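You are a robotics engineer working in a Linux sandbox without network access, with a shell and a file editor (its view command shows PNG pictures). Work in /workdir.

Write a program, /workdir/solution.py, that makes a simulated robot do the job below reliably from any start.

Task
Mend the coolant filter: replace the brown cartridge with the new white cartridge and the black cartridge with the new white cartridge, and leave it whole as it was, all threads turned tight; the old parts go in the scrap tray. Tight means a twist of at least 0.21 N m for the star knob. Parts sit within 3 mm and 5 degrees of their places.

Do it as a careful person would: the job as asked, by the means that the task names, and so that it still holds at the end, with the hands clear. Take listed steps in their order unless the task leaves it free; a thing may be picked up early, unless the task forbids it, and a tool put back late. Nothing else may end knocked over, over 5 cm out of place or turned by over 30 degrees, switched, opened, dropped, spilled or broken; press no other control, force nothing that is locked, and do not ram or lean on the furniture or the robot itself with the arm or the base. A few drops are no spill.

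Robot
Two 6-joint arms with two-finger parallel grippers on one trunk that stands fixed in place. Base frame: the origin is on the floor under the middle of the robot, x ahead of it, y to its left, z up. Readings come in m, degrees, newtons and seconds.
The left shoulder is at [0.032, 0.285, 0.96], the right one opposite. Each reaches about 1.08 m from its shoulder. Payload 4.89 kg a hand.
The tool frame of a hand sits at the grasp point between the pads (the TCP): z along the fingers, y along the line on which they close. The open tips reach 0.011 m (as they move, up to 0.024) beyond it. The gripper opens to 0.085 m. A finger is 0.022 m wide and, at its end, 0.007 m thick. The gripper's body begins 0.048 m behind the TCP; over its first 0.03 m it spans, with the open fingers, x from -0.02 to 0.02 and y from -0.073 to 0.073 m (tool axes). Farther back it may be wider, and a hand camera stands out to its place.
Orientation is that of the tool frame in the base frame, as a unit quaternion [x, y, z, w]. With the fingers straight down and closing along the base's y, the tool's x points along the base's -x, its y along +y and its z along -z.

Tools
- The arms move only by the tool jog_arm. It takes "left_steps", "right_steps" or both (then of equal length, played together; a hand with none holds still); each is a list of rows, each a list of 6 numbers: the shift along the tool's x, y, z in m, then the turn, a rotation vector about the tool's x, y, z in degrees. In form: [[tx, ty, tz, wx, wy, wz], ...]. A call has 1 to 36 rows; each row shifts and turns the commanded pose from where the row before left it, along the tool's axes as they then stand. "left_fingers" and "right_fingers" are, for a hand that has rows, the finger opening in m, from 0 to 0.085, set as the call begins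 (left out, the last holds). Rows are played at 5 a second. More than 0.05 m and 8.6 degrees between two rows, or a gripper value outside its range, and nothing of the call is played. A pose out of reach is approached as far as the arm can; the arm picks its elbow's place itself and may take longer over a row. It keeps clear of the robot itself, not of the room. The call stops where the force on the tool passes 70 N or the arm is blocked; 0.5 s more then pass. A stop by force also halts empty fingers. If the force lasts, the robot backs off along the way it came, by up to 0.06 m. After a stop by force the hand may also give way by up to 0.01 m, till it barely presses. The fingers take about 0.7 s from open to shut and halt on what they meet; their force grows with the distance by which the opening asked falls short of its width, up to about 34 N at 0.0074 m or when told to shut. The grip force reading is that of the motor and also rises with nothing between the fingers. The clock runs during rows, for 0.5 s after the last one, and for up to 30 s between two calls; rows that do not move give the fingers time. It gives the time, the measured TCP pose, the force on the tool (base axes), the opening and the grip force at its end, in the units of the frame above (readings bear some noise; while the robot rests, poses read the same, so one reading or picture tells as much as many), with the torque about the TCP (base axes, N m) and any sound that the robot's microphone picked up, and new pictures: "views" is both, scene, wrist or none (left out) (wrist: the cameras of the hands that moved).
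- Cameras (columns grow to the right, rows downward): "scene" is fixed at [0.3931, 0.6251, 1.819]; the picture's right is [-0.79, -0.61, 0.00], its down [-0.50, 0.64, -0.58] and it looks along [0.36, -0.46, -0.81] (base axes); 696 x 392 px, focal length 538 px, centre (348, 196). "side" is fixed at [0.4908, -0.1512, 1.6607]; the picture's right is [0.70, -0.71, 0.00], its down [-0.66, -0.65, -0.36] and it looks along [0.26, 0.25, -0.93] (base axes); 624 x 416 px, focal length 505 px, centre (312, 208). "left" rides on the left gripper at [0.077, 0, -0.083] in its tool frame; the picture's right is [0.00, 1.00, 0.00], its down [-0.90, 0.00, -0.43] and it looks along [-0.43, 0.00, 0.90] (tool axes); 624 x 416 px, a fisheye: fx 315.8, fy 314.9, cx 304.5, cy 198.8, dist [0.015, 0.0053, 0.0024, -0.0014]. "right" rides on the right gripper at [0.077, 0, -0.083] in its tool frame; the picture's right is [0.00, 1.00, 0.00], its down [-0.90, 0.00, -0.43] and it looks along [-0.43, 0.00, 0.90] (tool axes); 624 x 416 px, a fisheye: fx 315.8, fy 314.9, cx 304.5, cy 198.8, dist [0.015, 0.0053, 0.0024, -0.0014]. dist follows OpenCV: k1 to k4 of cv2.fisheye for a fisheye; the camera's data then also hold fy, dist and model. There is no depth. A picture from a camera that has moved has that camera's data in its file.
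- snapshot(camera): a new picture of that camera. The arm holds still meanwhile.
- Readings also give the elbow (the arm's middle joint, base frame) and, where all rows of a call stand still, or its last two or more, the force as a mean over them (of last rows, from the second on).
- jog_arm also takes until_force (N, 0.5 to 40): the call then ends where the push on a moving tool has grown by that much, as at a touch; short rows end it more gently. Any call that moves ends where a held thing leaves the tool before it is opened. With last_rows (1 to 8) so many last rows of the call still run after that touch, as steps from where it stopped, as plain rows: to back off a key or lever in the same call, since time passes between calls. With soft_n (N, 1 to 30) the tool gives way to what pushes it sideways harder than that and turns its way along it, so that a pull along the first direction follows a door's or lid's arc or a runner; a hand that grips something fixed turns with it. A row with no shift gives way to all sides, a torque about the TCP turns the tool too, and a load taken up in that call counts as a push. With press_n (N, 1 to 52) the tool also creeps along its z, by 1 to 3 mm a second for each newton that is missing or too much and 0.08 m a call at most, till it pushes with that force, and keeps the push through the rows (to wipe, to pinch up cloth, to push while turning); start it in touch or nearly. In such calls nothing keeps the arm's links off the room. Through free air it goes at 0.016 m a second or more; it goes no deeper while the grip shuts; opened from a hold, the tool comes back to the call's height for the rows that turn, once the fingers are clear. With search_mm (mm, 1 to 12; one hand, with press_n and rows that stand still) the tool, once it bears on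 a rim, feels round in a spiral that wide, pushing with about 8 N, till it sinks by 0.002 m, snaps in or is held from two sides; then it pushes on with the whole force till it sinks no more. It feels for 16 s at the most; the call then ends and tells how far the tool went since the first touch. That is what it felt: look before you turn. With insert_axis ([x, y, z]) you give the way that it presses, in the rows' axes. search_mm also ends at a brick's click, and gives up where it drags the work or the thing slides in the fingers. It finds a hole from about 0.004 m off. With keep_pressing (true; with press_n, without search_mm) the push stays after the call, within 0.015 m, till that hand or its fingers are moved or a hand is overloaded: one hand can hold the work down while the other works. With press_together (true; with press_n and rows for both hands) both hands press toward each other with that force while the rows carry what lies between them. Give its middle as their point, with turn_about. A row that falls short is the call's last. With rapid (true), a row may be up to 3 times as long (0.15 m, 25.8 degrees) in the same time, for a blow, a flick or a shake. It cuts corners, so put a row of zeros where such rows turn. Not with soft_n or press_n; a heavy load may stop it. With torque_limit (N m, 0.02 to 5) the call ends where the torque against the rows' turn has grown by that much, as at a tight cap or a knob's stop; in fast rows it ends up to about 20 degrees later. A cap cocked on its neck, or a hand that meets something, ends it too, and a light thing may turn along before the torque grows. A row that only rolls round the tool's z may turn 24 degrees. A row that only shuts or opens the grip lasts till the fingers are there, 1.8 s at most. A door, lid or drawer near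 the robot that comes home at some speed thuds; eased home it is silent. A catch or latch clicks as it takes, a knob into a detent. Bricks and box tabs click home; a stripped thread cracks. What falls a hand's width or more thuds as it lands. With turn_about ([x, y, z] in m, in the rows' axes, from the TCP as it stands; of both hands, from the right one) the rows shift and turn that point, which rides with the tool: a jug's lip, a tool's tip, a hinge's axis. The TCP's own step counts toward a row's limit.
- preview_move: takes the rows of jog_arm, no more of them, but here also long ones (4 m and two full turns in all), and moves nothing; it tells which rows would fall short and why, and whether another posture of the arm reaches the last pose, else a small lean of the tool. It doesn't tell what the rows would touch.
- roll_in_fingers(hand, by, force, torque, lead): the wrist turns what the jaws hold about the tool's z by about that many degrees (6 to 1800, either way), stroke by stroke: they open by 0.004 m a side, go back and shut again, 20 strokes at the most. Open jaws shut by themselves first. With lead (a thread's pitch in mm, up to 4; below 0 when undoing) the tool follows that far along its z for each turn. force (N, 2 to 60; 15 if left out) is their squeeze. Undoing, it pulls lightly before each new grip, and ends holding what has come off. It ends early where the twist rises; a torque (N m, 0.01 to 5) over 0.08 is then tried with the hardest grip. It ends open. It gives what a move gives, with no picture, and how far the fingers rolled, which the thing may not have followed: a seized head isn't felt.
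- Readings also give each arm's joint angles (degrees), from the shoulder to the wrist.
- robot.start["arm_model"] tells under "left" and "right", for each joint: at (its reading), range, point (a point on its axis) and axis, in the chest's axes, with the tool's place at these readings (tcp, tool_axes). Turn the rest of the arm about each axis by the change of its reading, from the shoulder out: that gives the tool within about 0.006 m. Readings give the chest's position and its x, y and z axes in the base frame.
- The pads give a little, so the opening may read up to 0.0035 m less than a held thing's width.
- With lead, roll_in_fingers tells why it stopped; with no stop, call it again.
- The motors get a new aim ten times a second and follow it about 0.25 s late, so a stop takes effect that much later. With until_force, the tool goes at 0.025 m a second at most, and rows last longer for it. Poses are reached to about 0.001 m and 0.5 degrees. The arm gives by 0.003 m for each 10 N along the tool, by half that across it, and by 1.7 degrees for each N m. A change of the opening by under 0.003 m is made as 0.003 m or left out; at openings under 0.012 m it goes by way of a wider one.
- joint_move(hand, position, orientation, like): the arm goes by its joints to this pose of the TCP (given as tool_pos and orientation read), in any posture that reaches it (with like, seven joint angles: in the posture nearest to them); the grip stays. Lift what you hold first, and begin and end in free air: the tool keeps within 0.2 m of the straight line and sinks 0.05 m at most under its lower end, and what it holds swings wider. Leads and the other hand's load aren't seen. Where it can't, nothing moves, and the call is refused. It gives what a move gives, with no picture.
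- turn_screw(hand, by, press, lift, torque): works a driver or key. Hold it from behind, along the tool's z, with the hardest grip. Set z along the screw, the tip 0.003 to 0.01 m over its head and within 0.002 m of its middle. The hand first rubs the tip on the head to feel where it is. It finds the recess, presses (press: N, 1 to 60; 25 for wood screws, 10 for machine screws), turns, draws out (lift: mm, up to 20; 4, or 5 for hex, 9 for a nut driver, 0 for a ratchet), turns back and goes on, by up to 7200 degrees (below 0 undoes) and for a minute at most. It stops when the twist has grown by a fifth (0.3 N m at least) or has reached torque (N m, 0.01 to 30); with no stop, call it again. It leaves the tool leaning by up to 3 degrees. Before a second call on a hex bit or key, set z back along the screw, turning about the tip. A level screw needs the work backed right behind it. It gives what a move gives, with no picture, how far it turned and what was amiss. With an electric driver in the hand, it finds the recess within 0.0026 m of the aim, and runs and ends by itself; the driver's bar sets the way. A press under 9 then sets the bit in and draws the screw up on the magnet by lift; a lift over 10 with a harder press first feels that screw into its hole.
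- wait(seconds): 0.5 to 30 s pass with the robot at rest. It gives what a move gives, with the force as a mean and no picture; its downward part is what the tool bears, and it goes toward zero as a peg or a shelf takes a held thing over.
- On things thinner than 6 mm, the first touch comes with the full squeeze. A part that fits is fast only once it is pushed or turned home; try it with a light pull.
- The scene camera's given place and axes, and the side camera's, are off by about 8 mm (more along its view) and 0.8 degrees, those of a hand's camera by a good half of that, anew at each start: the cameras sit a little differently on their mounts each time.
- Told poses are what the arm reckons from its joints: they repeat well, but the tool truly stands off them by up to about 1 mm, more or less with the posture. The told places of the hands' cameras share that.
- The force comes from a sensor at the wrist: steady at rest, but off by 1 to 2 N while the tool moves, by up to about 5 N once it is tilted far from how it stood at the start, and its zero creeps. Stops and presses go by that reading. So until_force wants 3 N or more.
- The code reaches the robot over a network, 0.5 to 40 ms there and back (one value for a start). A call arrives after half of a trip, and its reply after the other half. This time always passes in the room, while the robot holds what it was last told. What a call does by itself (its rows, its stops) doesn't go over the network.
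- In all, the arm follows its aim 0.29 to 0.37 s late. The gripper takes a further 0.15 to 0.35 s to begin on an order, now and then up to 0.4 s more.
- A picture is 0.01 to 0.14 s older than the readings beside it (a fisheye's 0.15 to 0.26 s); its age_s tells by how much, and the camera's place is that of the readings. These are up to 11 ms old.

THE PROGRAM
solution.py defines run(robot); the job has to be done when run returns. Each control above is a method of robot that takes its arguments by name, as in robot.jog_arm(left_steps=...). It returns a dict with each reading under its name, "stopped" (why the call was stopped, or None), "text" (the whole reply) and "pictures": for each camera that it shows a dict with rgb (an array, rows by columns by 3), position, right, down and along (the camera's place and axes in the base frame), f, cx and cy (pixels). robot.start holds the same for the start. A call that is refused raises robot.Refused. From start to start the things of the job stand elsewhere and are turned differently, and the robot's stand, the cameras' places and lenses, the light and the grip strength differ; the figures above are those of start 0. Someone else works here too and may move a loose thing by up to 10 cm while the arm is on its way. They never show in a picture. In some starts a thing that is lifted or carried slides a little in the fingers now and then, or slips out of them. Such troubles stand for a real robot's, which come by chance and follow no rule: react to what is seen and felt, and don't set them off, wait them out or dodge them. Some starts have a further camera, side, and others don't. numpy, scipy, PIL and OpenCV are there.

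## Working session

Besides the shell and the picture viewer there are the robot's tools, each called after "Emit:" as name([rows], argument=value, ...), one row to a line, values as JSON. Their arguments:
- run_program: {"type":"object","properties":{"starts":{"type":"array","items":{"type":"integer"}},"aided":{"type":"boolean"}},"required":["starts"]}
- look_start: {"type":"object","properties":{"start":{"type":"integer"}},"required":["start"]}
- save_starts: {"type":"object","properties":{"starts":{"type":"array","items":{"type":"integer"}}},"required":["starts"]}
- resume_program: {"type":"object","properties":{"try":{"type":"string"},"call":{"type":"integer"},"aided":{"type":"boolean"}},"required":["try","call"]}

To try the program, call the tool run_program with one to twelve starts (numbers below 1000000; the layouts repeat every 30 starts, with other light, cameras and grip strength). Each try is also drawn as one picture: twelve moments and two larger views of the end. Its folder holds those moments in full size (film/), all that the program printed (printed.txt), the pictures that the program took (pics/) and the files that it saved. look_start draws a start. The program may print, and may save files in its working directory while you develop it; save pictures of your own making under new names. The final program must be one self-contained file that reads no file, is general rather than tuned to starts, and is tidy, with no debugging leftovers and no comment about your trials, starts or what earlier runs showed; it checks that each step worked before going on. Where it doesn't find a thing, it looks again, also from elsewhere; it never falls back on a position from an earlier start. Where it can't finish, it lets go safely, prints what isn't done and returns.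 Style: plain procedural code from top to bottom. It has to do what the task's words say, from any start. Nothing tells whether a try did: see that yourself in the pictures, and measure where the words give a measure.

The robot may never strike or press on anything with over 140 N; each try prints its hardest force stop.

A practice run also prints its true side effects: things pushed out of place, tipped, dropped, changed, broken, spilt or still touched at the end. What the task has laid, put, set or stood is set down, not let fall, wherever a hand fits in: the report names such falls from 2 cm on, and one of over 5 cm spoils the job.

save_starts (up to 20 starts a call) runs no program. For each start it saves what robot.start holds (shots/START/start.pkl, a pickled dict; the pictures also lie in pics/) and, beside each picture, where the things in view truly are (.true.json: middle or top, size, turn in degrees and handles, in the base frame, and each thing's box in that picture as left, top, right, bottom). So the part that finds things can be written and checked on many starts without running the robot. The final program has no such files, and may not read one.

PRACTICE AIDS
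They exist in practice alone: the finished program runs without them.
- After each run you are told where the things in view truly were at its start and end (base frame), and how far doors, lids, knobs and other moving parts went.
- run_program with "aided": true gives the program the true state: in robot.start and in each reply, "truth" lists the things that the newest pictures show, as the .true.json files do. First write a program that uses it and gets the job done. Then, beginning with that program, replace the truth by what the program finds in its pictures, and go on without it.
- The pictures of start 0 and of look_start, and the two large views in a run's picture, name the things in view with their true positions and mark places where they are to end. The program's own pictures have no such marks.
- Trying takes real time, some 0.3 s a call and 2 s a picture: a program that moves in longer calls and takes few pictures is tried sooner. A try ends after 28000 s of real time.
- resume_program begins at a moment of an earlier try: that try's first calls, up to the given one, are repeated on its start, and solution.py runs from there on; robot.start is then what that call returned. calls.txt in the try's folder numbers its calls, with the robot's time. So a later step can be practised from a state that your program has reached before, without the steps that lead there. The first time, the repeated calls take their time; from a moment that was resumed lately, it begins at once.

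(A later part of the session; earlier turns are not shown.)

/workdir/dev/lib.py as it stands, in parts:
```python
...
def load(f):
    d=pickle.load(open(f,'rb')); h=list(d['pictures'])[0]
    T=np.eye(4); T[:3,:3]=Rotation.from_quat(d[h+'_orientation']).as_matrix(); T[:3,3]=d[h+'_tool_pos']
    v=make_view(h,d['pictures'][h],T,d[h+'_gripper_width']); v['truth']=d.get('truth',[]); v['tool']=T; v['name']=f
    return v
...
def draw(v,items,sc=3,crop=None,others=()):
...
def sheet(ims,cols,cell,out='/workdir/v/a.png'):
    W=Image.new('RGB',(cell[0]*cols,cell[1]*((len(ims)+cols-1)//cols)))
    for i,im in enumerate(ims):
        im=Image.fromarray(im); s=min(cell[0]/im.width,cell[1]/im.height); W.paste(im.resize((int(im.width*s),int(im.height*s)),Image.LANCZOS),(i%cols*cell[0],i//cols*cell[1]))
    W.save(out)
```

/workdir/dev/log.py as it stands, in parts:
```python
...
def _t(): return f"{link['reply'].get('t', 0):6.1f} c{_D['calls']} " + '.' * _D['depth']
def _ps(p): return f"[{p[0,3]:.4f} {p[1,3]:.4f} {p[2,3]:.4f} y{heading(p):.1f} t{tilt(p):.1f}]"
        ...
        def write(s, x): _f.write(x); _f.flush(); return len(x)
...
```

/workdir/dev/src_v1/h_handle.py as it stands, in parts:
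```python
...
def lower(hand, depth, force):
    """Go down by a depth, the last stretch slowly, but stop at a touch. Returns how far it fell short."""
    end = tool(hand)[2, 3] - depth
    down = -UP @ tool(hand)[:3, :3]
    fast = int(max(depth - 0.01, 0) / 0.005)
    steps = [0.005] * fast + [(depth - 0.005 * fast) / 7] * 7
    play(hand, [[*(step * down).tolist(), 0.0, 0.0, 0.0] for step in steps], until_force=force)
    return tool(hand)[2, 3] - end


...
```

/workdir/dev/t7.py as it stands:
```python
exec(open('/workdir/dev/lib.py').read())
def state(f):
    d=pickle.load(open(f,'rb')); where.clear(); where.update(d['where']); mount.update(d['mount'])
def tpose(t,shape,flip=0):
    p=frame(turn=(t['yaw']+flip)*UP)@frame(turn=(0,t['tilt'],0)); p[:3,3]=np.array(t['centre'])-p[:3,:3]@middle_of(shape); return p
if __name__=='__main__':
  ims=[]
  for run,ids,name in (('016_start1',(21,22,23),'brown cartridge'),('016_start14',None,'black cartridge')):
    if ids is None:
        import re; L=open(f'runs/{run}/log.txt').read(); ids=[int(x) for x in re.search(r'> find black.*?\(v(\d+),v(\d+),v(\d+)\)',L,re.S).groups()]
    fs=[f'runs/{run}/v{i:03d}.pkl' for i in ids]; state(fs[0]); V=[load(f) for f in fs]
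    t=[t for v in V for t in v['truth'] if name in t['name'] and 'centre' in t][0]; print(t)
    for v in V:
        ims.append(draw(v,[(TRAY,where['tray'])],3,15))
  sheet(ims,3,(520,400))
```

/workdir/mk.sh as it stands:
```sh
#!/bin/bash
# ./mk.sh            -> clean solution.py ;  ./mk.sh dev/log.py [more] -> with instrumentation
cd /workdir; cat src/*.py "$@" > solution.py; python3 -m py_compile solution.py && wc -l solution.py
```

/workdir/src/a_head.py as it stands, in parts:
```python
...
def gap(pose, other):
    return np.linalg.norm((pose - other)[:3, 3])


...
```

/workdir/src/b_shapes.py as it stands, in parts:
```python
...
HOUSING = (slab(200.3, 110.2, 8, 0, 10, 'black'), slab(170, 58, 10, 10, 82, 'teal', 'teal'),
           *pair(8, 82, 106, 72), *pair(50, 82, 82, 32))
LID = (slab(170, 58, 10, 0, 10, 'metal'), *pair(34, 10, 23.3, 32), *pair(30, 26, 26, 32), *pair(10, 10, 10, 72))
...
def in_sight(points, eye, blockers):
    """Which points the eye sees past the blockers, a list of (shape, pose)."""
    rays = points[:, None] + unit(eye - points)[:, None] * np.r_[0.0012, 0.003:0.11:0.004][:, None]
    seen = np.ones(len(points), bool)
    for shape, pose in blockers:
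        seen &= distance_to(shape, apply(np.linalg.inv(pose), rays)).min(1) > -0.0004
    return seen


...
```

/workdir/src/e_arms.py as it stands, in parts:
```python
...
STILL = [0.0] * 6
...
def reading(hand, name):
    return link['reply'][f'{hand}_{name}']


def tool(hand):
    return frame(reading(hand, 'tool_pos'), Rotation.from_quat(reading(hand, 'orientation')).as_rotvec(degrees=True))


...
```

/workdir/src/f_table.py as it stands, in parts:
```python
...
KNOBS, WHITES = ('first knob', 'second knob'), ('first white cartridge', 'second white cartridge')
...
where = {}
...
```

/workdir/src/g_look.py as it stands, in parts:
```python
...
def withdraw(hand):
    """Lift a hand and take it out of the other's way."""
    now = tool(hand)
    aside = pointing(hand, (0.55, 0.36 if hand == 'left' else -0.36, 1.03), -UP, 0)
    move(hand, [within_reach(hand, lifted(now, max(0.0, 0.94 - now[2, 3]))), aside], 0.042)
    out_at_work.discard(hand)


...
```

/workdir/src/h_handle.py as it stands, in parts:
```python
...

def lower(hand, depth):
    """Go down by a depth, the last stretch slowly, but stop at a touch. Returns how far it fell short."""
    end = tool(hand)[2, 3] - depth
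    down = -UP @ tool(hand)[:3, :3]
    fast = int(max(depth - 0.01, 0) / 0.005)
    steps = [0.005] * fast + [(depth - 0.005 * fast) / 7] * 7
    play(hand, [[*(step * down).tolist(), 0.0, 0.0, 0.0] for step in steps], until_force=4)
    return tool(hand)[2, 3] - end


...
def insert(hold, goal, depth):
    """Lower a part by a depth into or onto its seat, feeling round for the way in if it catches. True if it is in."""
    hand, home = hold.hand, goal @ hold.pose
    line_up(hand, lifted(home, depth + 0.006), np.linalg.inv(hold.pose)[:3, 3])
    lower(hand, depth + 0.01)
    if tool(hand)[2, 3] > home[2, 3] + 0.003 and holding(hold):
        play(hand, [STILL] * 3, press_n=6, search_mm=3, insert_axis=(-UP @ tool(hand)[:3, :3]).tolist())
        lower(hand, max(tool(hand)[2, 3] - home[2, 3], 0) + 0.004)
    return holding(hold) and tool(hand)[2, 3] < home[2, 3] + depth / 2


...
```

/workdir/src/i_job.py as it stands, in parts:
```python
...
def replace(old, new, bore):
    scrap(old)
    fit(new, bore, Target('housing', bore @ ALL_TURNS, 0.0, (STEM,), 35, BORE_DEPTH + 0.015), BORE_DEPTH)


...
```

```bash
cd /workdir && sed -n '/> fit lid/,$p' runs/018_start5/log.txt | cut -c1-200 | grep -v "plan\|pull"
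```

```text
 459.3 c238  > fit lid [0.0000 0.0000 0.0820 y0.0 t0.0] T:housing:2 0.0240
 459.3 c238 . > take lid l:0.058:[0.0000 -0.0000 0.0205 y-0.0 t180.0]
 463.0 c240 ..  confirm lid (v30) = True [0.7498 0.1038 0.7386 y89.8 t0.0] ERR [ 0.8  0.8 -1.4] Ty-90.0 Tt0 q 0.65 cpu0.1
 466.0 c242 .. l 6 {'until_force': 6} [0.7500 0.1034 0.7587 y90.2 t180.0] F [-0.5, -0.3, -0.8] Tz 0.03 w 0.0784 
 468.0 c243 . < take = True [0.7498 0.1038 0.7386 y89.8 t0.0] ERR [ 0.8  0.8 -1.4] Ty-90.0 Tt0 q 0.65 cpu0.2
 469.2 c244 . l 3 {'until_force': 8} [0.7497 0.1040 0.7727 y90.2 t179.8] F [0.2, -1.1, -4.4] Tz 0.0 w 0.058 
 469.2 c244 .  lift_clear lid l:0.058:[0.0000 -0.0000 0.0205 y-0.0 t180.0] = True [0.7496 0.1040 0.7522 y90.2 t0.2] ERR [ 0.7  1.  12.2] Ty-90.0 Tt0 q cpu0.0
 469.2 c244 . > carry lid l:0.058:[0.0000 -0.0000 0.0205 y-0.0 t180.0] T:housing:2
 472.1 c246 ..  grip_as_seen lid l:0.058:[0.0000 -0.0000 0.0205 y-0.0 t180.0] = l:0.058:[-0.0002 0.0008 0.0198 y0.3 t179.6] [0.8035 0.1007 0.8618 y79.4 t0.5] ERR [ 0.6  0.6 -0.2] Ty-100.0 Tt0 q 0.61 0
 472.1 c246 ..  best_fit housing <59634> = (0.3061,[0.8904 0.0840 0.7398 y79.5 t0.0])  q 0.31 0.19 0.15 0.13 cpu2.0
 472.1 c246 ..  confirm housing (v31) = True [0.8904 0.0840 0.7400 y79.5 t0.0] ERR [0.4 0.  0. ] Ty-100.0 Tt0 q 0.31 0.19 0.15 0.13 cpu3.0
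 472.1 c246 . < carry = (l:0.058:[-0.0002 0.0008 0.0198 y0.3 t179.6],[0.8904 0.0840 0.8220 y79.5 t0.0]) [0.8035 0.1007 0.8618 y79.4 t0.5] ERR [ 0.6  0.6 -0.2] Ty-100.0 Tt0 q 0.31 0.19 0.15 0.13 cpu3.3
 472.1 c246 . > insert l:0.058:[-0.0002 0.0008 0.0198 y0.3 t179.6] [0.8904 0.0840 0.8220 y79.5 t0.0] 0.0240
 483.2 c252 .. l 11 {'until_force': 4} [0.8902 0.0839 0.8417 y79.7 t179.7] F [-0.1, -0.6, -2.7] Tz 0.01 w 0.058 stopped in row 11 (left hand): the force on the tool changed by as much as was asked; th
 483.2 c252 ..  lower left 0.0340 = 0.0033  q cpu0.0
 483.2 c252 . < insert = True  q cpu0.0
 485.7 c254 . > is_seated lid [0.0000 0.0000 0.0820 y0.0 t0.0] left
 486.5 c255 ..  confirm housing (v32) = True [0.8910 0.0840 0.7400 y79.3 t0.0] ERR [ 1. -0. -0.] Ty-100.0 Tt0 q 0.61 cpu0.2
 486.5 c255 . < is_seated = True [0.8910 0.0837 0.8215 y79.2 t0.1] ERR [ 1.   0.7 -0.5] Ty-100.0 Tt0 q 0.61 0.65 cpu0.4
 486.5 c255  > screw_on first knob [-0.0720 0.0000 0.0920 y0.0 t0.0]
 486.5 c255 . > take first knob l:0.0277:[0.0000 -0.0000 0.0406 y-60.0 t180.0]
 492.5 c257 ..  confirm first knob (v33) = True [0.8023 -0.0447 0.7397 y-90.4 t0.0] ERR [0.3 0.3 0.2] Ty30.0 Tt0 q 0.59 cpu0.0
 498.4 c263 .. l 5 {'until_force': 6} [0.8023 -0.0453 0.7799 y-150.5 t179.6] F [-0.5, -0.8, -0.9] Tz 0.05 w 0.0455 
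 500.4 c264 . < take = True [0.8023 -0.0447 0.7397 y-90.4 t0.0] ERR [0.3 0.3 0.2] Ty30.0 Tt0 q 0.59 cpu0.1
 501.6 c265 . l 3 {'until_force': 8} [0.8023 -0.0450 0.7942 y-150.3 t179.5] F [0.0, -0.4, -2.1] Tz 0.02 w 0.0276 
 501.6 c265 .  lift_clear first knob l:0.0277:[0.0000 -0.0000 0.0406 y-60.0 t180.0] = True [0.8026 -0.0449 0.7536 y-90.3 t0.5] ERR [ 0.5  0.1 14.1] Ty30.0 Tt0 q cpu0.0
 501.6 c265 . > carry first knob l:0.0277:[0.0000 -0.0000 0.0406 y-60.0 t180.0] T:housing:24
 505.2 c267 ..  grip_as_seen first knob l:0.0277:[0.0000 -0.0000 0.0406 y-60.0 t180.0] = l:0.0277:[-0.0000 -0.0001 0.0403 y-60.0 t180.0] [0.8797 0.0131 0.8609 y-85.9 t2.1] ERR [ 0.2  0.3 -0.6] Ty34.0 
 505.2 c267 ..  confirm housing (v34) = True [0.8914 0.0843 0.7400 y79.5 t0.0] ERR [1.4 0.3 0. ] Ty-100.0 Tt0 q 0.52 cpu0.2
 505.2 c267 . < carry = (l:0.0277:[-0.0000 -0.0001 0.0403 y-60.0 t180.0],[0.8784 0.0135 0.8390 y-85.5 t0.0]) [0.8797 0.0131 0.8609 y-85.9 t2.1] ERR [ 0.2  0.3 -0.6] Ty34.0 Tt2 q 0.52 cpu0.3
 505.2 c267 . > insert l:0.0277:[-0.0000 -0.0001 0.0403 y-60.0 t180.0] [0.8784 0.0135 0.8390 y-85.5 t0.0] 0.0070
 510.4 c272 .. l 8 {'until_force': 4} [0.8771 0.0143 0.8850 y-145.3 t178.0] F [0.7, -1.0, -1.0] Tz 0.03 w 0.0276 stopped in row 5 (left hand): the force on the tool changed by as much as was asked; th
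 510.4 c272 ..  lower left 0.0170 = 0.0094  q cpu0.0
 521.4 c273 .. l 3 {'press_n': 6, 'search_mm': 3} [0.8668 0.0130 0.8797 y-147.4 t178.1] F [4.9, -6.2, 5.1] Tz -0.02 w 0.0276  the left tool went since the first touch: [-0.0102, -0.0005, 0.0]
 522.9 c274 .. l 7 {'until_force': 4} [0.8668 0.0130 0.8797 y-147.4 t178.1] F [2.9, -2.3, -0.9] Tz -0.04 w 0.0276 stopped in row 5 (left hand): the force on the tool changed by as much as was asked; t
 522.9 c274 ..  lower left 0.0044 = 0.0044  q cpu0.0
 522.9 c274 . < insert = True  q cpu0.0
 522.9 c274 . > run_down first knob l:0.0277:[-0.0000 -0.0001 0.0403 y-60.0 t180.0]
 527.7 c275 .. l 21 {'torque_limit': 0.15} [0.8655 0.0126 0.8790 y12.1 t178.4] F [1.0, -5.9, -2.9] Tz 0.06 w 0.0276 
 540.7 c277 .. l 30 {'torque_limit': 0.15} [0.8628 0.0125 0.8790 y11.5 t178.7] F [-5.6, -6.7, -1.6] Tz 0.05 w 0.0276 
 552.4 c279 .. l 29 {'torque_limit': 0.15} [0.8643 0.0130 0.8783 y11.9 t178.5] F [-1.8, -3.7, -0.4] Tz 0.07 w 0.0276 
 564.0 c281 .. l 30 {'torque_limit': 0.15} [0.8642 0.0129 0.8766 y11.8 t178.6] F [-4.8, -4.9, 0.1] Tz 0.05 w 0.0276 
 576.8 c283 .. l 29 {'torque_limit': 0.15} [0.8644 0.0129 0.8752 y11.8 t178.5] F [-3.0, -2.4, 0.6] Tz 0.05 w 0.0276 
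 588.2 c285 .. l 30 {'torque_limit': 0.15} [0.8645 0.0127 0.8753 y12.1 t178.6] F [0.2, -5.5, -1.0] Tz 0.06 w 0.0276 
 600.1 c287 .. l 30 {'torque_limit': 0.15} [0.8642 0.0130 0.8739 y11.7 t178.7] F [-3.6, -5.5, -1.8] Tz 0.06 w 0.0276 
 609.9 c289 .. l 30 {'torque_limit': 0.15} [0.8643 0.0132 0.8748 y140.3 t178.6] F [-0.2, -1.2, -1.5] Tz -0.14 w 0.0276 stopped in row 21 (left hand): the torque grew by the amount asked; the commanded
 609.9 c289 .. > tighten left
 614.0 c294 .. < tighten = True  q cpu0.0
 614.0 c294 . < run_down = True [0.8784 0.0135 0.8390 y-85.5 t0.0] ERR [ -0.6   0.5 -22.5] Ty34.0 Tt2 q cpu0.1
 616.2 c296 . > is_seated first knob [-0.0720 0.0000 0.0920 y0.0 t0.0] left
 617.0 c297 ..  best_fit housing <59634> = (0.5249,[0.8840 0.0826 0.7394 y75.1 t0.0])  q 0.52 0.36 0.18 0.37 cpu1.4
 617.0 c297 ..  confirm housing (v35) = True [0.8840 0.0826 0.7400 y75.1 t0.0] ERR [1.  0.6 0. ] Ty-104.0 Tt0 q 0.52 0.36 0.18 0.37 cpu2.5
 617.0 c297 . < is_seated = True [0.8656 0.0134 0.8312 y-174.1 t0.3] ERR [ 0.6  1.5 -1.3] Ty7.0 Tt0 q 0.52 0.36 0.18 0.37 cpu2.6
 617.0 c297  > screw_on second knob [0.0720 0.0000 0.0920 y0.0 t0.0]
 617.0 c297 . > take second knob l:0.0277:[0.0000 -0.0000 0.0406 y-60.0 t180.0]
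 623.0 c299 ..  confirm second knob (v36) = True [0.8261 0.2373 0.7397 y-135.5 t0.0] ERR [0.1 1.3 0.2] Ty-15.0 Tt0 q 0.57 cpu0.1
 629.2 c305 .. l 6 {'until_force': 6} [0.8261 0.2368 0.7797 y164.1 t179.5] F [0.2, -1.4, -0.7] Tz 0.03 w 0.0465 
 631.2 c306 . < take = True [0.8261 0.2373 0.7397 y-135.5 t0.0] ERR [0.1 1.3 0.2] Ty-15.0 Tt0 q 0.57 cpu0.2
 632.4 c307 . l 3 {'until_force': 8} [0.8264 0.2372 0.7945 y164.1 t179.5] F [-0.3, -0.9, -1.9] Tz 0.0 w 0.0276 
 632.4 c307 .  lift_clear second knob l:0.0277:[0.0000 -0.0000 0.0406 y-60.0 t180.0] = True [0.8261 0.2372 0.7539 y-135.9 t0.5] ERR [ 0.2  1.2 14.4] Ty-15.0 Tt0 q cpu0.0
 632.4 c307 . > carry second knob l:0.0277:[0.0000 -0.0000 0.0406 y-60.0 t180.0] T:housing:24
 636.0 c309 ..  grip_as_seen second knob l:0.0277:[0.0000 -0.0000 0.0406 y-60.0 t180.0] = l:0.0277:[0.0010 0.0001 0.0393 y-59.9 t179.8] [0.9032 0.1534 0.8622 y-134.8 t0.0] ERR [ 0.2  0.4 -0.3] Ty-15.0
 636.0 c309 ..  confirm housing (v37) = True [0.8830 0.0828 0.7400 y75.4 t0.0] ERR [0.  0.8 0. ] Ty-104.0 Tt0 q 0.57 cpu0.2
 636.0 c309 . < carry = (l:0.0277:[0.0010 0.0001 0.0393 y-59.9 t179.8],[0.9012 0.1525 0.8390 y-134.6 t0.0]) [0.9032 0.1534 0.8622 y-134.8 t0.0] ERR [ 0.2  0.4 -0.3] Ty-15.0 Tt0 q 0.57 cpu0.4
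 636.0 c309 . > insert l:0.0277:[0.0010 0.0001 0.0393 y-59.9 t179.8] [0.9012 0.1525 0.8390 y-134.6 t0.0] 0.0070
 639.9 c312 .. l 8 {'until_force': 4} [0.9001 0.1520 0.8785 y165.3 t179.7] F [1.6, -1.0, -0.1] Tz 0.01 w 0.0276 stopped in row 7 (left hand): the force on the tool changed by as much as was asked; the
 639.9 c312 ..  lower left 0.0170 = 0.0046  q cpu0.0
 639.9 c312 . < insert = True  q cpu0.0
 639.9 c312 . > run_down second knob l:0.0277:[0.0010 0.0001 0.0393 y-59.9 t179.8]
 644.4 c313 .. l 17 {'torque_limit': 0.15} [0.9001 0.1520 0.8780 y21.0 t180.0] F [-3.6, 2.4, -3.0] Tz 0.06 w 0.0276 
 656.5 c315 .. l 30 {'torque_limit': 0.15} [0.9007 0.1521 0.8777 y20.5 t179.7] F [-1.1, 2.7, -1.5] Tz 0.07 w 0.0276 
 669.0 c317 .. l 29 {'torque_limit': 0.15} [0.9008 0.1521 0.8768 y20.7 t179.9] F [1.6, 2.6, -1.2] Tz 0.07 w 0.0281 
 680.9 c319 .. l 30 {'torque_limit': 0.15} [0.9006 0.1522 0.8753 y20.5 t179.7] F [-0.5, 3.6, -1.0] Tz 0.07 w 0.0281 
 692.5 c321 .. l 29 {'torque_limit': 0.15} [0.9006 0.1521 0.8751 y20.9 t179.7] F [2.0, 1.4, -1.2] Tz 0.05 w 0.0276 
 704.4 c323 .. l 30 {'torque_limit': 0.15} [0.9010 0.1521 0.8743 y20.9 t179.8] F [2.1, 1.4, -1.1] Tz 0.05 w 0.0276 
 716.1 c325 .. l 29 {'torque_limit': 0.15} [0.9009 0.1521 0.8727 y20.9 t179.9] F [1.9, 2.3, -1.6] Tz 0.04 w 0.0281 
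 727.0 c327 .. l 30 {'torque_limit': 0.15} [0.9004 0.1524 0.8729 y97.3 t179.8] F [-1.0, 0.9, -1.5] Tz -0.14 w 0.0276 stopped in row 25 (left hand): the torque grew by the amount asked; the commanded p
 727.0 c327 .. > tighten left
 731.0 c332 .. < tighten = True  q cpu0.0
 731.0 c332 . < run_down = True [0.9012 0.1525 0.8390 y-134.6 t0.0] ERR [ -1.8  -0.5 -23.5] Ty-15.0 Tt0 q cpu0.1
 733.5 c334 . > is_seated second knob [0.0720 0.0000 0.0920 y0.0 t0.0] left
 734.3 c335 ..  confirm housing (v38) = True [0.8829 0.0822 0.7400 y75.0 t0.0] ERR [-0.1  0.2  0. ] Ty-104.0 Tt0 q 0.62 cpu0.2
 734.3 c335 . < is_seated = True [0.9013 0.1522 0.8309 y143.1 t0.3] ERR [ 0.3  0.3 -1.6] Ty-37.0 Tt0 q 0.62 0.55 cpu0.3
The filter is mended.
```

```bash
cd /workdir && for s in 1 26 10; do echo "== $s"; grep -B6 -A1 "search_mm" runs/018_start$s/log.txt | grep -v "plan\|carry\|lower" | cut -c1-230; done; sed -n '/slipped/,/< screw/p' runs/018_start10/log.txt | head -30 | cut -c1-200; grep -B3 slipped runs/018_start10/log.txt | cut -c1-250
```

```text
== 1
 461.8 c231 ..  grip_as_seen second white cartridge l:0.016:[-0.0029 -0.0017 0.0918 y-150.0 t170.0] = l:0.016:[-0.0010 -0.0021 0.0914 y-150.1 t170.4] [0.8827 -0.0177 0.8384 y-50.1 t1.1] ERR [ 0.8  1.  -0.6] Ty-139.0 Tt1 q 0.40 0.3
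 461.8 c231 ..  confirm housing (v28) = True [0.8697 0.0117 0.7400 y-64.7 t0.0] ERR [0.7 0.7 0. ] Ty-65.0 Tt0 q 0.60 cpu0.2
 461.8 c231 . > insert l:0.016:[-0.0010 -0.0021 0.0914 y-150.1 t170.4] [0.8834 -0.0172 0.7580 y-49.7 t0.0] 0.0640
 470.0 c237 .. l 19 {'until_force': 4} [0.8811 -0.0176 0.8568 y160.2 t170.2] F [-0.7, 0.5, -1.2] Tz 0.03 w 0.0161 stopped in row 16 (left hand): the force on the tool changed by as much as was asked; the commanded 
 483.8 c238 .. l 3 {'press_n': 6, 'search_mm': 3} [0.8809 -0.0174 0.8491 y161.5 t170.0] F [-1.7, -0.7, -0.1] Tz 0.0 w 0.0161 stopped in row 3 (left hand): it sank and bears again, or is held from two sides; the commanded pose the 
 485.5 c239 .. l 7 {'until_force': 4} [0.8808 -0.0174 0.8491 y161.5 t170.0] F [-0.4, 0.0, -0.4] Tz -0.01 w 0.0161 stopped in row 6 (left hand): the force on the tool changed by as much as was asked; the commanded p
--
 501.8 c250 ..  best_fit housing <59634> = (0.3093,[0.8708 0.0125 0.7380 y-64.8 t0.0])  q 0.31 0.15 0.10 0.14 cpu2.2
 501.8 c250 ..  confirm housing (v31) = True [0.8708 0.0125 0.7400 y-64.8 t0.0] ERR [1.8 1.5 0. ] Ty-65.0 Tt0 q 0.31 0.15 0.10 0.14 cpu3.2
 501.8 c250 . > insert l:0.058:[0.0005 -0.0010 0.0201 y-179.9 t179.7] [0.8708 0.0125 0.8220 y-64.8 t0.0] 0.0240
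 508.1 c252 .. l 11 {'until_force': 4} [0.8698 0.0115 0.8660 y115.5 t179.6] F [-1.6, -0.5, -2.7] Tz 0.1 w 0.0581 stopped in row 3 (left hand): the force on the tool changed by as much as was asked; the commanded p
 512.3 c253 .. l 3 {'press_n': 6, 'search_mm': 3} [0.8684 0.0113 0.8429 y114.5 t179.3] F [-0.7, 1.1, -0.2] Tz -0.01 w 0.0581 stopped in row 3 (left hand): it sank and bears again, or is held from two sides; the commanded pose the 
 513.7 c254 .. l 7 {'until_force': 4} [0.8683 0.0114 0.8429 y114.5 t179.3] F [0.4, -0.1, -0.7] Tz 0.08 w 0.0581 stopped in row 4 (left hand): the force on the tool changed by as much as was asked; the commanded p
--
 533.8 c269 ..  grip_as_seen first knob l:0.0277:[0.0000 -0.0000 0.0406 y-0.0 t180.0] = l:0.0277:[0.0004 0.0010 0.0397 y0.0 t179.6] [0.8395 0.0771 0.8621 y115.0 t0.6] ERR [0.7 1.2 0.6] Ty55.0 Tt1 q 0.53 0.17 0.18 0.10 cpu0.1
 533.8 c269 ..  confirm housing (v34) = True [0.8697 0.0115 0.7400 y-65.0 t0.0] ERR [0.7 0.5 0. ] Ty-65.0 Tt0 q 0.58 cpu0.2
 533.8 c269 . > insert l:0.0277:[0.0004 0.0010 0.0397 y0.0 t179.6] [0.8393 0.0768 0.8390 y115.0 t0.0] 0.0070
 537.3 c272 .. l 8 {'until_force': 4} [0.8379 0.0765 0.8845 y115.1 t179.3] F [-0.5, -0.1, -0.1] Tz 0.02 w 0.0275 stopped in row 5 (left hand): the force on the tool changed by as much as was asked; the commanded p
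 554.9 c273 .. l 3 {'press_n': 6, 'search_mm': 3} [0.8343 0.0819 0.8795 y114.7 t179.5] F [11.6, -6.1, 5.7] Tz 0.01 w 0.0275  the left tool went since the first touch: [-0.0034, 0.0045, -0.0005]
 556.5 c274 .. l 7 {'until_force': 4} [0.8343 0.0819 0.8795 y114.7 t179.4] F [0.6, -0.2, 0.2] Tz -0.02 w 0.0275 stopped in row 5 (left hand): the force on the tool changed by as much as was asked; the commanded p
== 26
 447.6 c225 ..  grip_as_seen second white cartridge l:0.016:[-0.0069 0.0019 0.0927 y165.0 t160.0] = l:0.016:[-0.0060 0.0004 0.0914 y164.8 t160.9] [0.8931 -0.1025 0.8373 y-21.3 t1.2] ERR [0.  0.4 0.3] Ty-111.0 Tt1 q 0.44 0.37 0.16 
 447.6 c225 ..  confirm housing (v29) = True [0.8724 -0.0774 0.7400 y-51.4 t0.0] ERR [ 0.4  0.6 -0. ] Ty-51.0 Tt0 q 0.51 cpu0.1
 447.6 c225 . > insert l:0.016:[-0.0060 0.0004 0.0914 y164.8 t160.9] [0.8924 -0.1024 0.7580 y-21.4 t0.0] 0.0640
 455.0 c231 .. l 19 {'until_force': 4} [0.8866 -0.1002 0.8740 y143.3 t161.0] F [-0.3, 1.0, -1.1] Tz -0.03 w 0.0156 stopped in row 12 (left hand): the force on the tool changed by as much as was asked; the commanded 
 459.7 c232 .. l 3 {'press_n': 6, 'search_mm': 3} [0.8857 -0.0990 0.8501 y143.5 t159.5] F [0.2, 0.5, 0.2] Tz 0.0 w 0.0156 stopped in row 3 (left hand): it sank and bears again, or is held from two sides; the commanded pose the lef
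 461.3 c233 .. l 7 {'until_force': 4} [0.8857 -0.0990 0.8501 y143.5 t159.5] F [0.4, 0.1, 0.0] Tz 0.0 w 0.0156 stopped in row 6 (left hand): the force on the tool changed by as much as was asked; the commanded p
== 10
 538.8 c256 ..  best_fit housing <59634> = (0.3542,[0.6916 0.0950 0.7390 y-32.7 t0.0])  q 0.35 0.12 0.12 0.12 cpu2.1
 538.8 c256 ..  confirm housing (v40) = True [0.6913 0.0946 0.7400 y-32.7 t0.0] ERR [-0.7 -0.4  0. ] Ty-33.0 Tt0 q 0.35 0.12 0.12 0.12 cpu3.2
 538.8 c256 . > insert l:0.058:[0.0007 0.0006 0.0197 y-179.9 t179.4] [0.6913 0.0946 0.8220 y-32.7 t0.0] 0.0240
 547.2 c259 .. l 11 {'until_force': 4} [0.6923 0.0948 0.8460 y147.2 t179.5] F [1.7, -0.6, -2.9] Tz 0.04 w 0.0581 stopped in row 9 (left hand): the force on the tool changed by as much as was asked; the commanded p
 554.2 c260 .. l 3 {'press_n': 6, 'search_mm': 3} [0.6923 0.0944 0.8414 y147.2 t179.5] F [1.4, 0.2, -1.3] Tz 0.03 w 0.0581 stopped in row 3 (left hand): it sank and bears again, or is held from two sides; the commanded pose the le
 555.7 c261 .. l 7 {'until_force': 4} [0.6924 0.0944 0.8412 y147.1 t179.4] F [1.3, 0.4, -2.4] Tz 0.03 w 0.0581 stopped in row 5 (left hand): the force on the tool changed by as much as was asked; the commanded p
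--
 694.5 c307 ..  grip_as_seen second knob l:0.0277:[0.0000 0.0000 0.0407 y60.0 t180.0] = l:0.0277:[0.0007 -0.0013 0.0413 y60.1 t179.8] [0.7512 0.0549 0.8606 y102.0 t0.4] ERR [-0.9 -1.2 -0.9] Ty102.0 Tt1 q 0.49 0.39 0.17 0.15 cpu0.1
 694.5 c307 ..  confirm housing (v47) = True [0.6907 0.0946 0.7400 y-33.0 t0.0] ERR [-1.3 -1.4 -0. ] Ty-33.0 Tt0 q 0.66 cpu0.1
 694.5 c307 . > insert l:0.0277:[0.0007 -0.0013 0.0413 y60.1 t179.8] [0.7511 0.0554 0.8390 y102.0 t0.0] 0.0070
 700.8 c313 .. l 8 {'until_force': 4} [0.7523 0.0564 0.8854 y162.1 t179.5] F [1.7, -0.4, 1.3] Tz 0.03 w 0.0275 stopped in row 6 (left hand): the force on the tool changed by as much as was asked; the commanded p
 705.6 c314 .. l 3 {'press_n': 6, 'search_mm': 3} [0.7531 0.0557 0.8800 y162.1 t179.6] F [1.7, -0.7, 1.2] Tz 0.05 w 0.0275 stopped in row 3 (left hand): it sank and bears again, or is held from two sides; the commanded pose the le
 707.2 c315 .. l 7 {'until_force': 4} [0.7531 0.0557 0.8800 y162.1 t179.6] F [0.8, 0.4, 1.3] Tz 0.06 w 0.0275 stopped in row 5 (left hand): the force on the tool changed by as much as was asked; the commanded p
The second knob has slipped out of the fingers.
 301.3 c134 ... > find second knob
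 315.9 c141 ....  confirm housing (v12,v13,v14) = True [0.6923 0.0959 0.7400 y-33.0 t0.0] ERR [0.3 0.9 0. ] Ty-33.0 Tt0 q 0.58 cpu0.4
 315.9 c141 ....  confirm tray (v12,v13,v14) = True [0.6654 -0.1486 0.7400 y-13.9 t0.0] ERR [ 1.4 -0.6  0. ] Ty-104.0 Tt0 q 0.59 cpu0.2
 315.9 c141 ....  best_fit second knob <282757> = (0.6612,[0.7944 -0.0474 0.7395 y87.9 t6.9])  q 0.66 0.56 0.56 0.55 cpu3.7
 315.9 c141 .... > inspect second knob [0.7944 -0.0474 0.7395 y87.9 t6.9]
 330.5 c145 .....  best_fit second knob <2000> = (0.6223,[0.7936 -0.0453 0.7386 y89.0 t0.6])  q 0.62 cpu0.5
 330.5 c145 .....  best_fit second knob <2000> = (0.2185,[0.7941 -0.0404 0.7875 y86.7 t169.0])  q 0.18 0.19 0.22 cpu0.2
 330.5 c145 .... < inspect = True [0.7936 -0.0453 0.7386 y89.0 t0.6] ERR [ 0.4 -0.2 -0.9] Ty90.0 Tt0 q 0.18 0.19 0.22 cpu1.0
 330.5 c145  > take_off lid
 330.5 c145 . > put_on_table lid
 330.5 c145 ..  plan lid T:None:151 = (l:0.058:[-0.0000 0.0000 0.0205 y180.0 t180.0],[0.7923 0.1759 0.7400 y-45.0 t0.0])  q cpu0.0
 330.5 c145 .. > take lid l:0.058:[-0.0000 0.0000 0.0205 y180.0 t180.0]
 339.3 c148 ...  confirm housing (v17) = True [0.6915 0.0941 0.7400 y-32.8 t0.0] ERR [-0.5 -0.9 -0. ] Ty-33.0 Tt0 q 0.63 cpu0.1
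 339.3 c148 ...  confirm lid (v17) = True [0.6918 0.0940 0.8216 y-32.8 t0.0] ERR [-0.2 -1.  -0.4] Ty-33.0 Tt0 q 0.70 cpu0.0
 345.7 c154 ... l 5 {'until_force': 6} [0.6922 0.0940 0.8425 y147.2 t179.9] F [0.6, -0.2, 0.0] Tz 0.04 w 0.0779 
 347.8 c155 .. < take = True [0.6918 0.0940 0.8216 y-32.8 t0.0] ERR [-0.2 -1.  -0.4] Ty-33.0 Tt0 q 0.70 cpu0.3
 349.7 c156 .. l 6 {'until_force': 8} [0.6923 0.0940 0.8682 y147.2 t179.9] F [0.2, 0.6, -3.4] Tz 0.01 w 0.0581 
 349.7 c156 ..  lift_clear lid l:0.058:[-0.0000 0.0000 0.0205 y180.0 t180.0] = True [0.6923 0.0940 0.8477 y-32.8 t0.1] ERR [ 0.3 -1.  25.7] Ty-33.0 Tt0 q cpu0.0
 349.7 c156 .. > carry lid l:0.058:[-0.0000 0.0000 0.0205 y180.0 t180.0] T:None:151
 349.7 c156 ...  plan lid T:None:151 = (l:0.058:[-0.0000 0.0000 0.0205 y180.0 t180.0],[0.7923 0.1759 0.7400 y-45.0 t0.0])  q cpu0.0
 354.0 c158 ...  grip_as_seen lid l:0.058:[-0.0000 0.0000 0.0205 y180.0 t180.0] = l:0.058:[0.0003 0.0006 0.0243 y-179.9 t179.5] [0.7919 0.1756 0.7561 y-45.0 t0.4] ERR [-0.2 -1.3 -0.9] Ty-45.0 Tt0 q 0.
 354.0 c158 .. < carry = (l:0.058:[0.0003 0.0006 0.0243 y-179.9 t179.5],[0.7923 0.1759 0.7400 y-45.0 t0.0]) [0.7919 0.1756 0.7561 y-45.0 t0.4] ERR [-0.2 -1.3 -0.9] Ty-45.0 Tt0 q 0.59 0.59 0.59 0.26 cp
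 354.0 c158 .. > set_down lid l:0.058:[0.0003 0.0006 0.0243 y-179.9 t179.5] [0.7923 0.1759 0.7400 y-45.0 t0.0]
 360.0 c164 ... l 10 {'until_force': 4} [0.7931 0.1761 0.7632 y135.1 t179.9] F [0.0, -0.2, -2.5] Tz 0.05 w 0.0581 stopped in row 5 (left hand): the force on the tool changed by as much as was asked; t
 360.0 c164 ...  lower left 0.0260 = 0.0129  q cpu0.0
 363.2 c167 ...  confirm lid (v19) = True [0.7924 0.1758 0.7386 y-45.0 t0.0] ERR [-0.6 -2.2 -1.4] Ty-45.0 Tt0 q 0.61 cpu0.1
 366.4 c169   confirm housing (v20) = True [0.6912 0.0942 0.7400 y-32.8 t0.0] ERR [-0.8 -0.8  0. ] Ty-33.0 Tt0 q 0.62 cpu0.1
 366.4 c169  > scrap brown cartridge
 366.4 c169 .  plan brown cartridge T:tray:640 = (r:0.016:[-0.0000 -0.0000 0.0902 y-120.0 t180.0],[0.6204 -0.1186 0.7460 y-45.0 t0.0])  q cpu1.3
 294.4 c131 .. > carry second knob l:0.0277:[0.0000 0.0000 0.0406 y60.0 t180.0] T:None:5462
 294.4 c131 ...  plan second knob T:None:5462 = (l:0.0277:[0.0000 0.0000 0.0406 y60.0 t180.0],[0.7923 -0.0443 0.7400 y150.0 t0.0])  q cpu0.0
 298.8 c132 ... l 21 {} [0.7929 -0.0451 0.8697 y-150.0 t179.9] F [0.9, 0.5, 0.4] Tz 0.05 w 0.0 stopped in row 18 (left hand): the held thing left the tool; the commanded pose is now the measured  heard: thud
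The second knob has slipped out of the fingers.
```

```bash
cd /workdir && cat > dev/t11.py <<'E'
exec(open('/workdir/dev/t7.py').read().split("if __name__")[0])
ims=[]
for f,g in (('018_start1/v031','018_start1/v032'),('018_start10/v040','018_start10/v041')):
    state(f'runs/{f}.pkl'); v=load(f'runs/{f}.pkl')
    ims.append(draw(v,[(HOUSING,where['housing']),(LID,where['lid'])],2))
sheet(ims,2,(780,520))
E
python3 dev/t11.py
```

```text
(no output)
```

View /workdir/v/a.png

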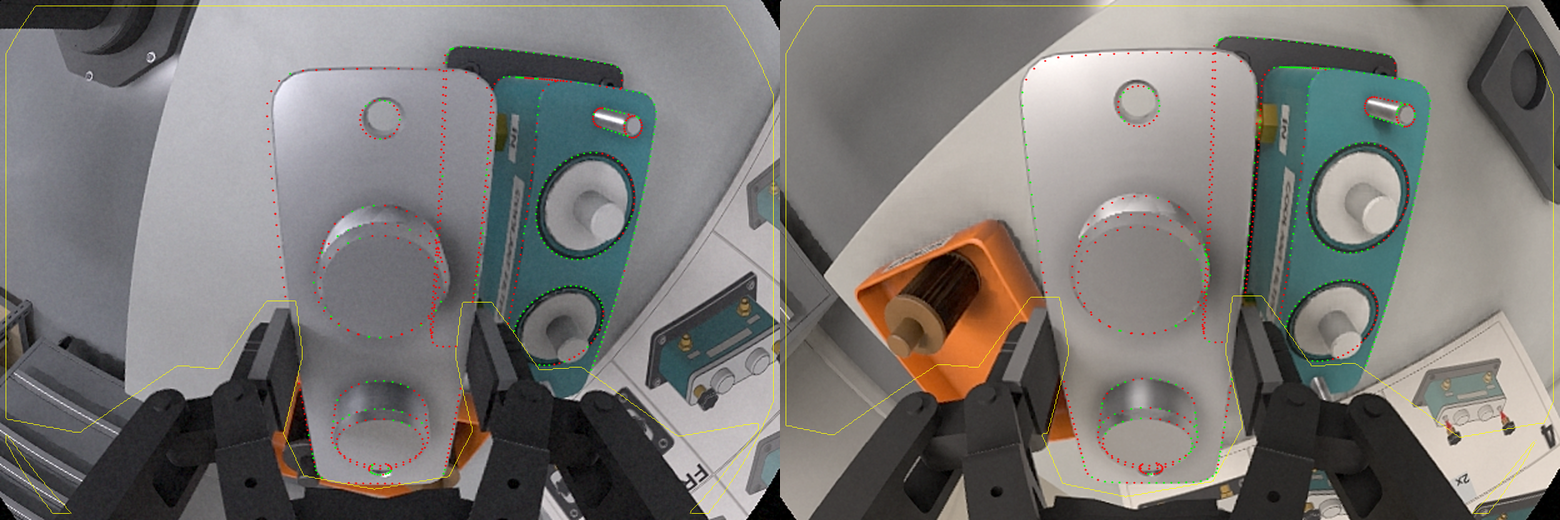

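```bash
cd /workdir && python3 - <<'E'
p='src/b_shapes.py'; s=open(p).read()
s=s.replace("np.r_[0.0012, 0.003:0.11:0.004][:, None]","np.r_[0.0012, 0.003:0.1:0.004, 0.1:0.18:0.007][:, None]")
open(p,'w').write(s)
p='src/h_handle.py'; s=open(p).read()
s=s.replace("def lower(hand, depth):","def lower(hand, depth, force=4):").replace("for step in steps], until_force=4)","for step in steps], until_force=force)")
s=s.replace("    lower(hand, depth + 0.01)\n","    lower(hand, depth + 0.01, 9)\n")
open(p,'w').write(s)
E
cat > dev/drop.py <<'E'

# ---- DEV forced drops
_R = {'rng': None, 'done': {}, 'armed': None, 'P': 0.45}
_travel = travel
def travel(hand, goal, load=None, **o):
    if _R['rng'] is None: _R['rng'] = np.random.default_rng(int(_time.time() * 1000) % 100000)
    n = _R['done'].get(load, 0)
    if load and n < (2 if load in KNOBS or load == 'lid' else 1) and gap(goal, tool(hand)) > 0.04 and _R['rng'].random() < _R['P']:
        _R['done'][load] = n + 1
        for other in out_at_work - {hand}: withdraw(other)
        _R['armed'] = load
    return _travel(hand, goal, load, **o)
_play2 = play
def play(hand, rows, fingers=None, **o):
    if not _R['armed']: return _play2(hand, rows, fingers, **o)
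    name, _R['armed'] = _R['armed'], None
    k = int(_R['rng'].uniform(0.05, 0.8) * len(rows)); w = reading(hand, 'gripper_width')
    if k: _play2(hand, rows[:k])
    r = _play2(hand, rows[k:k + 4], min(w + 0.012, 0.085))
    print(_t(), 'FORCED DROP', name, _ps(tool(hand)), flush=True)
    _play2(hand, [STILL], 0.0)
    return 'dropped'
E
./mk.sh dev/log.py dev/drop.py
```

```text
1476 solution.py
```

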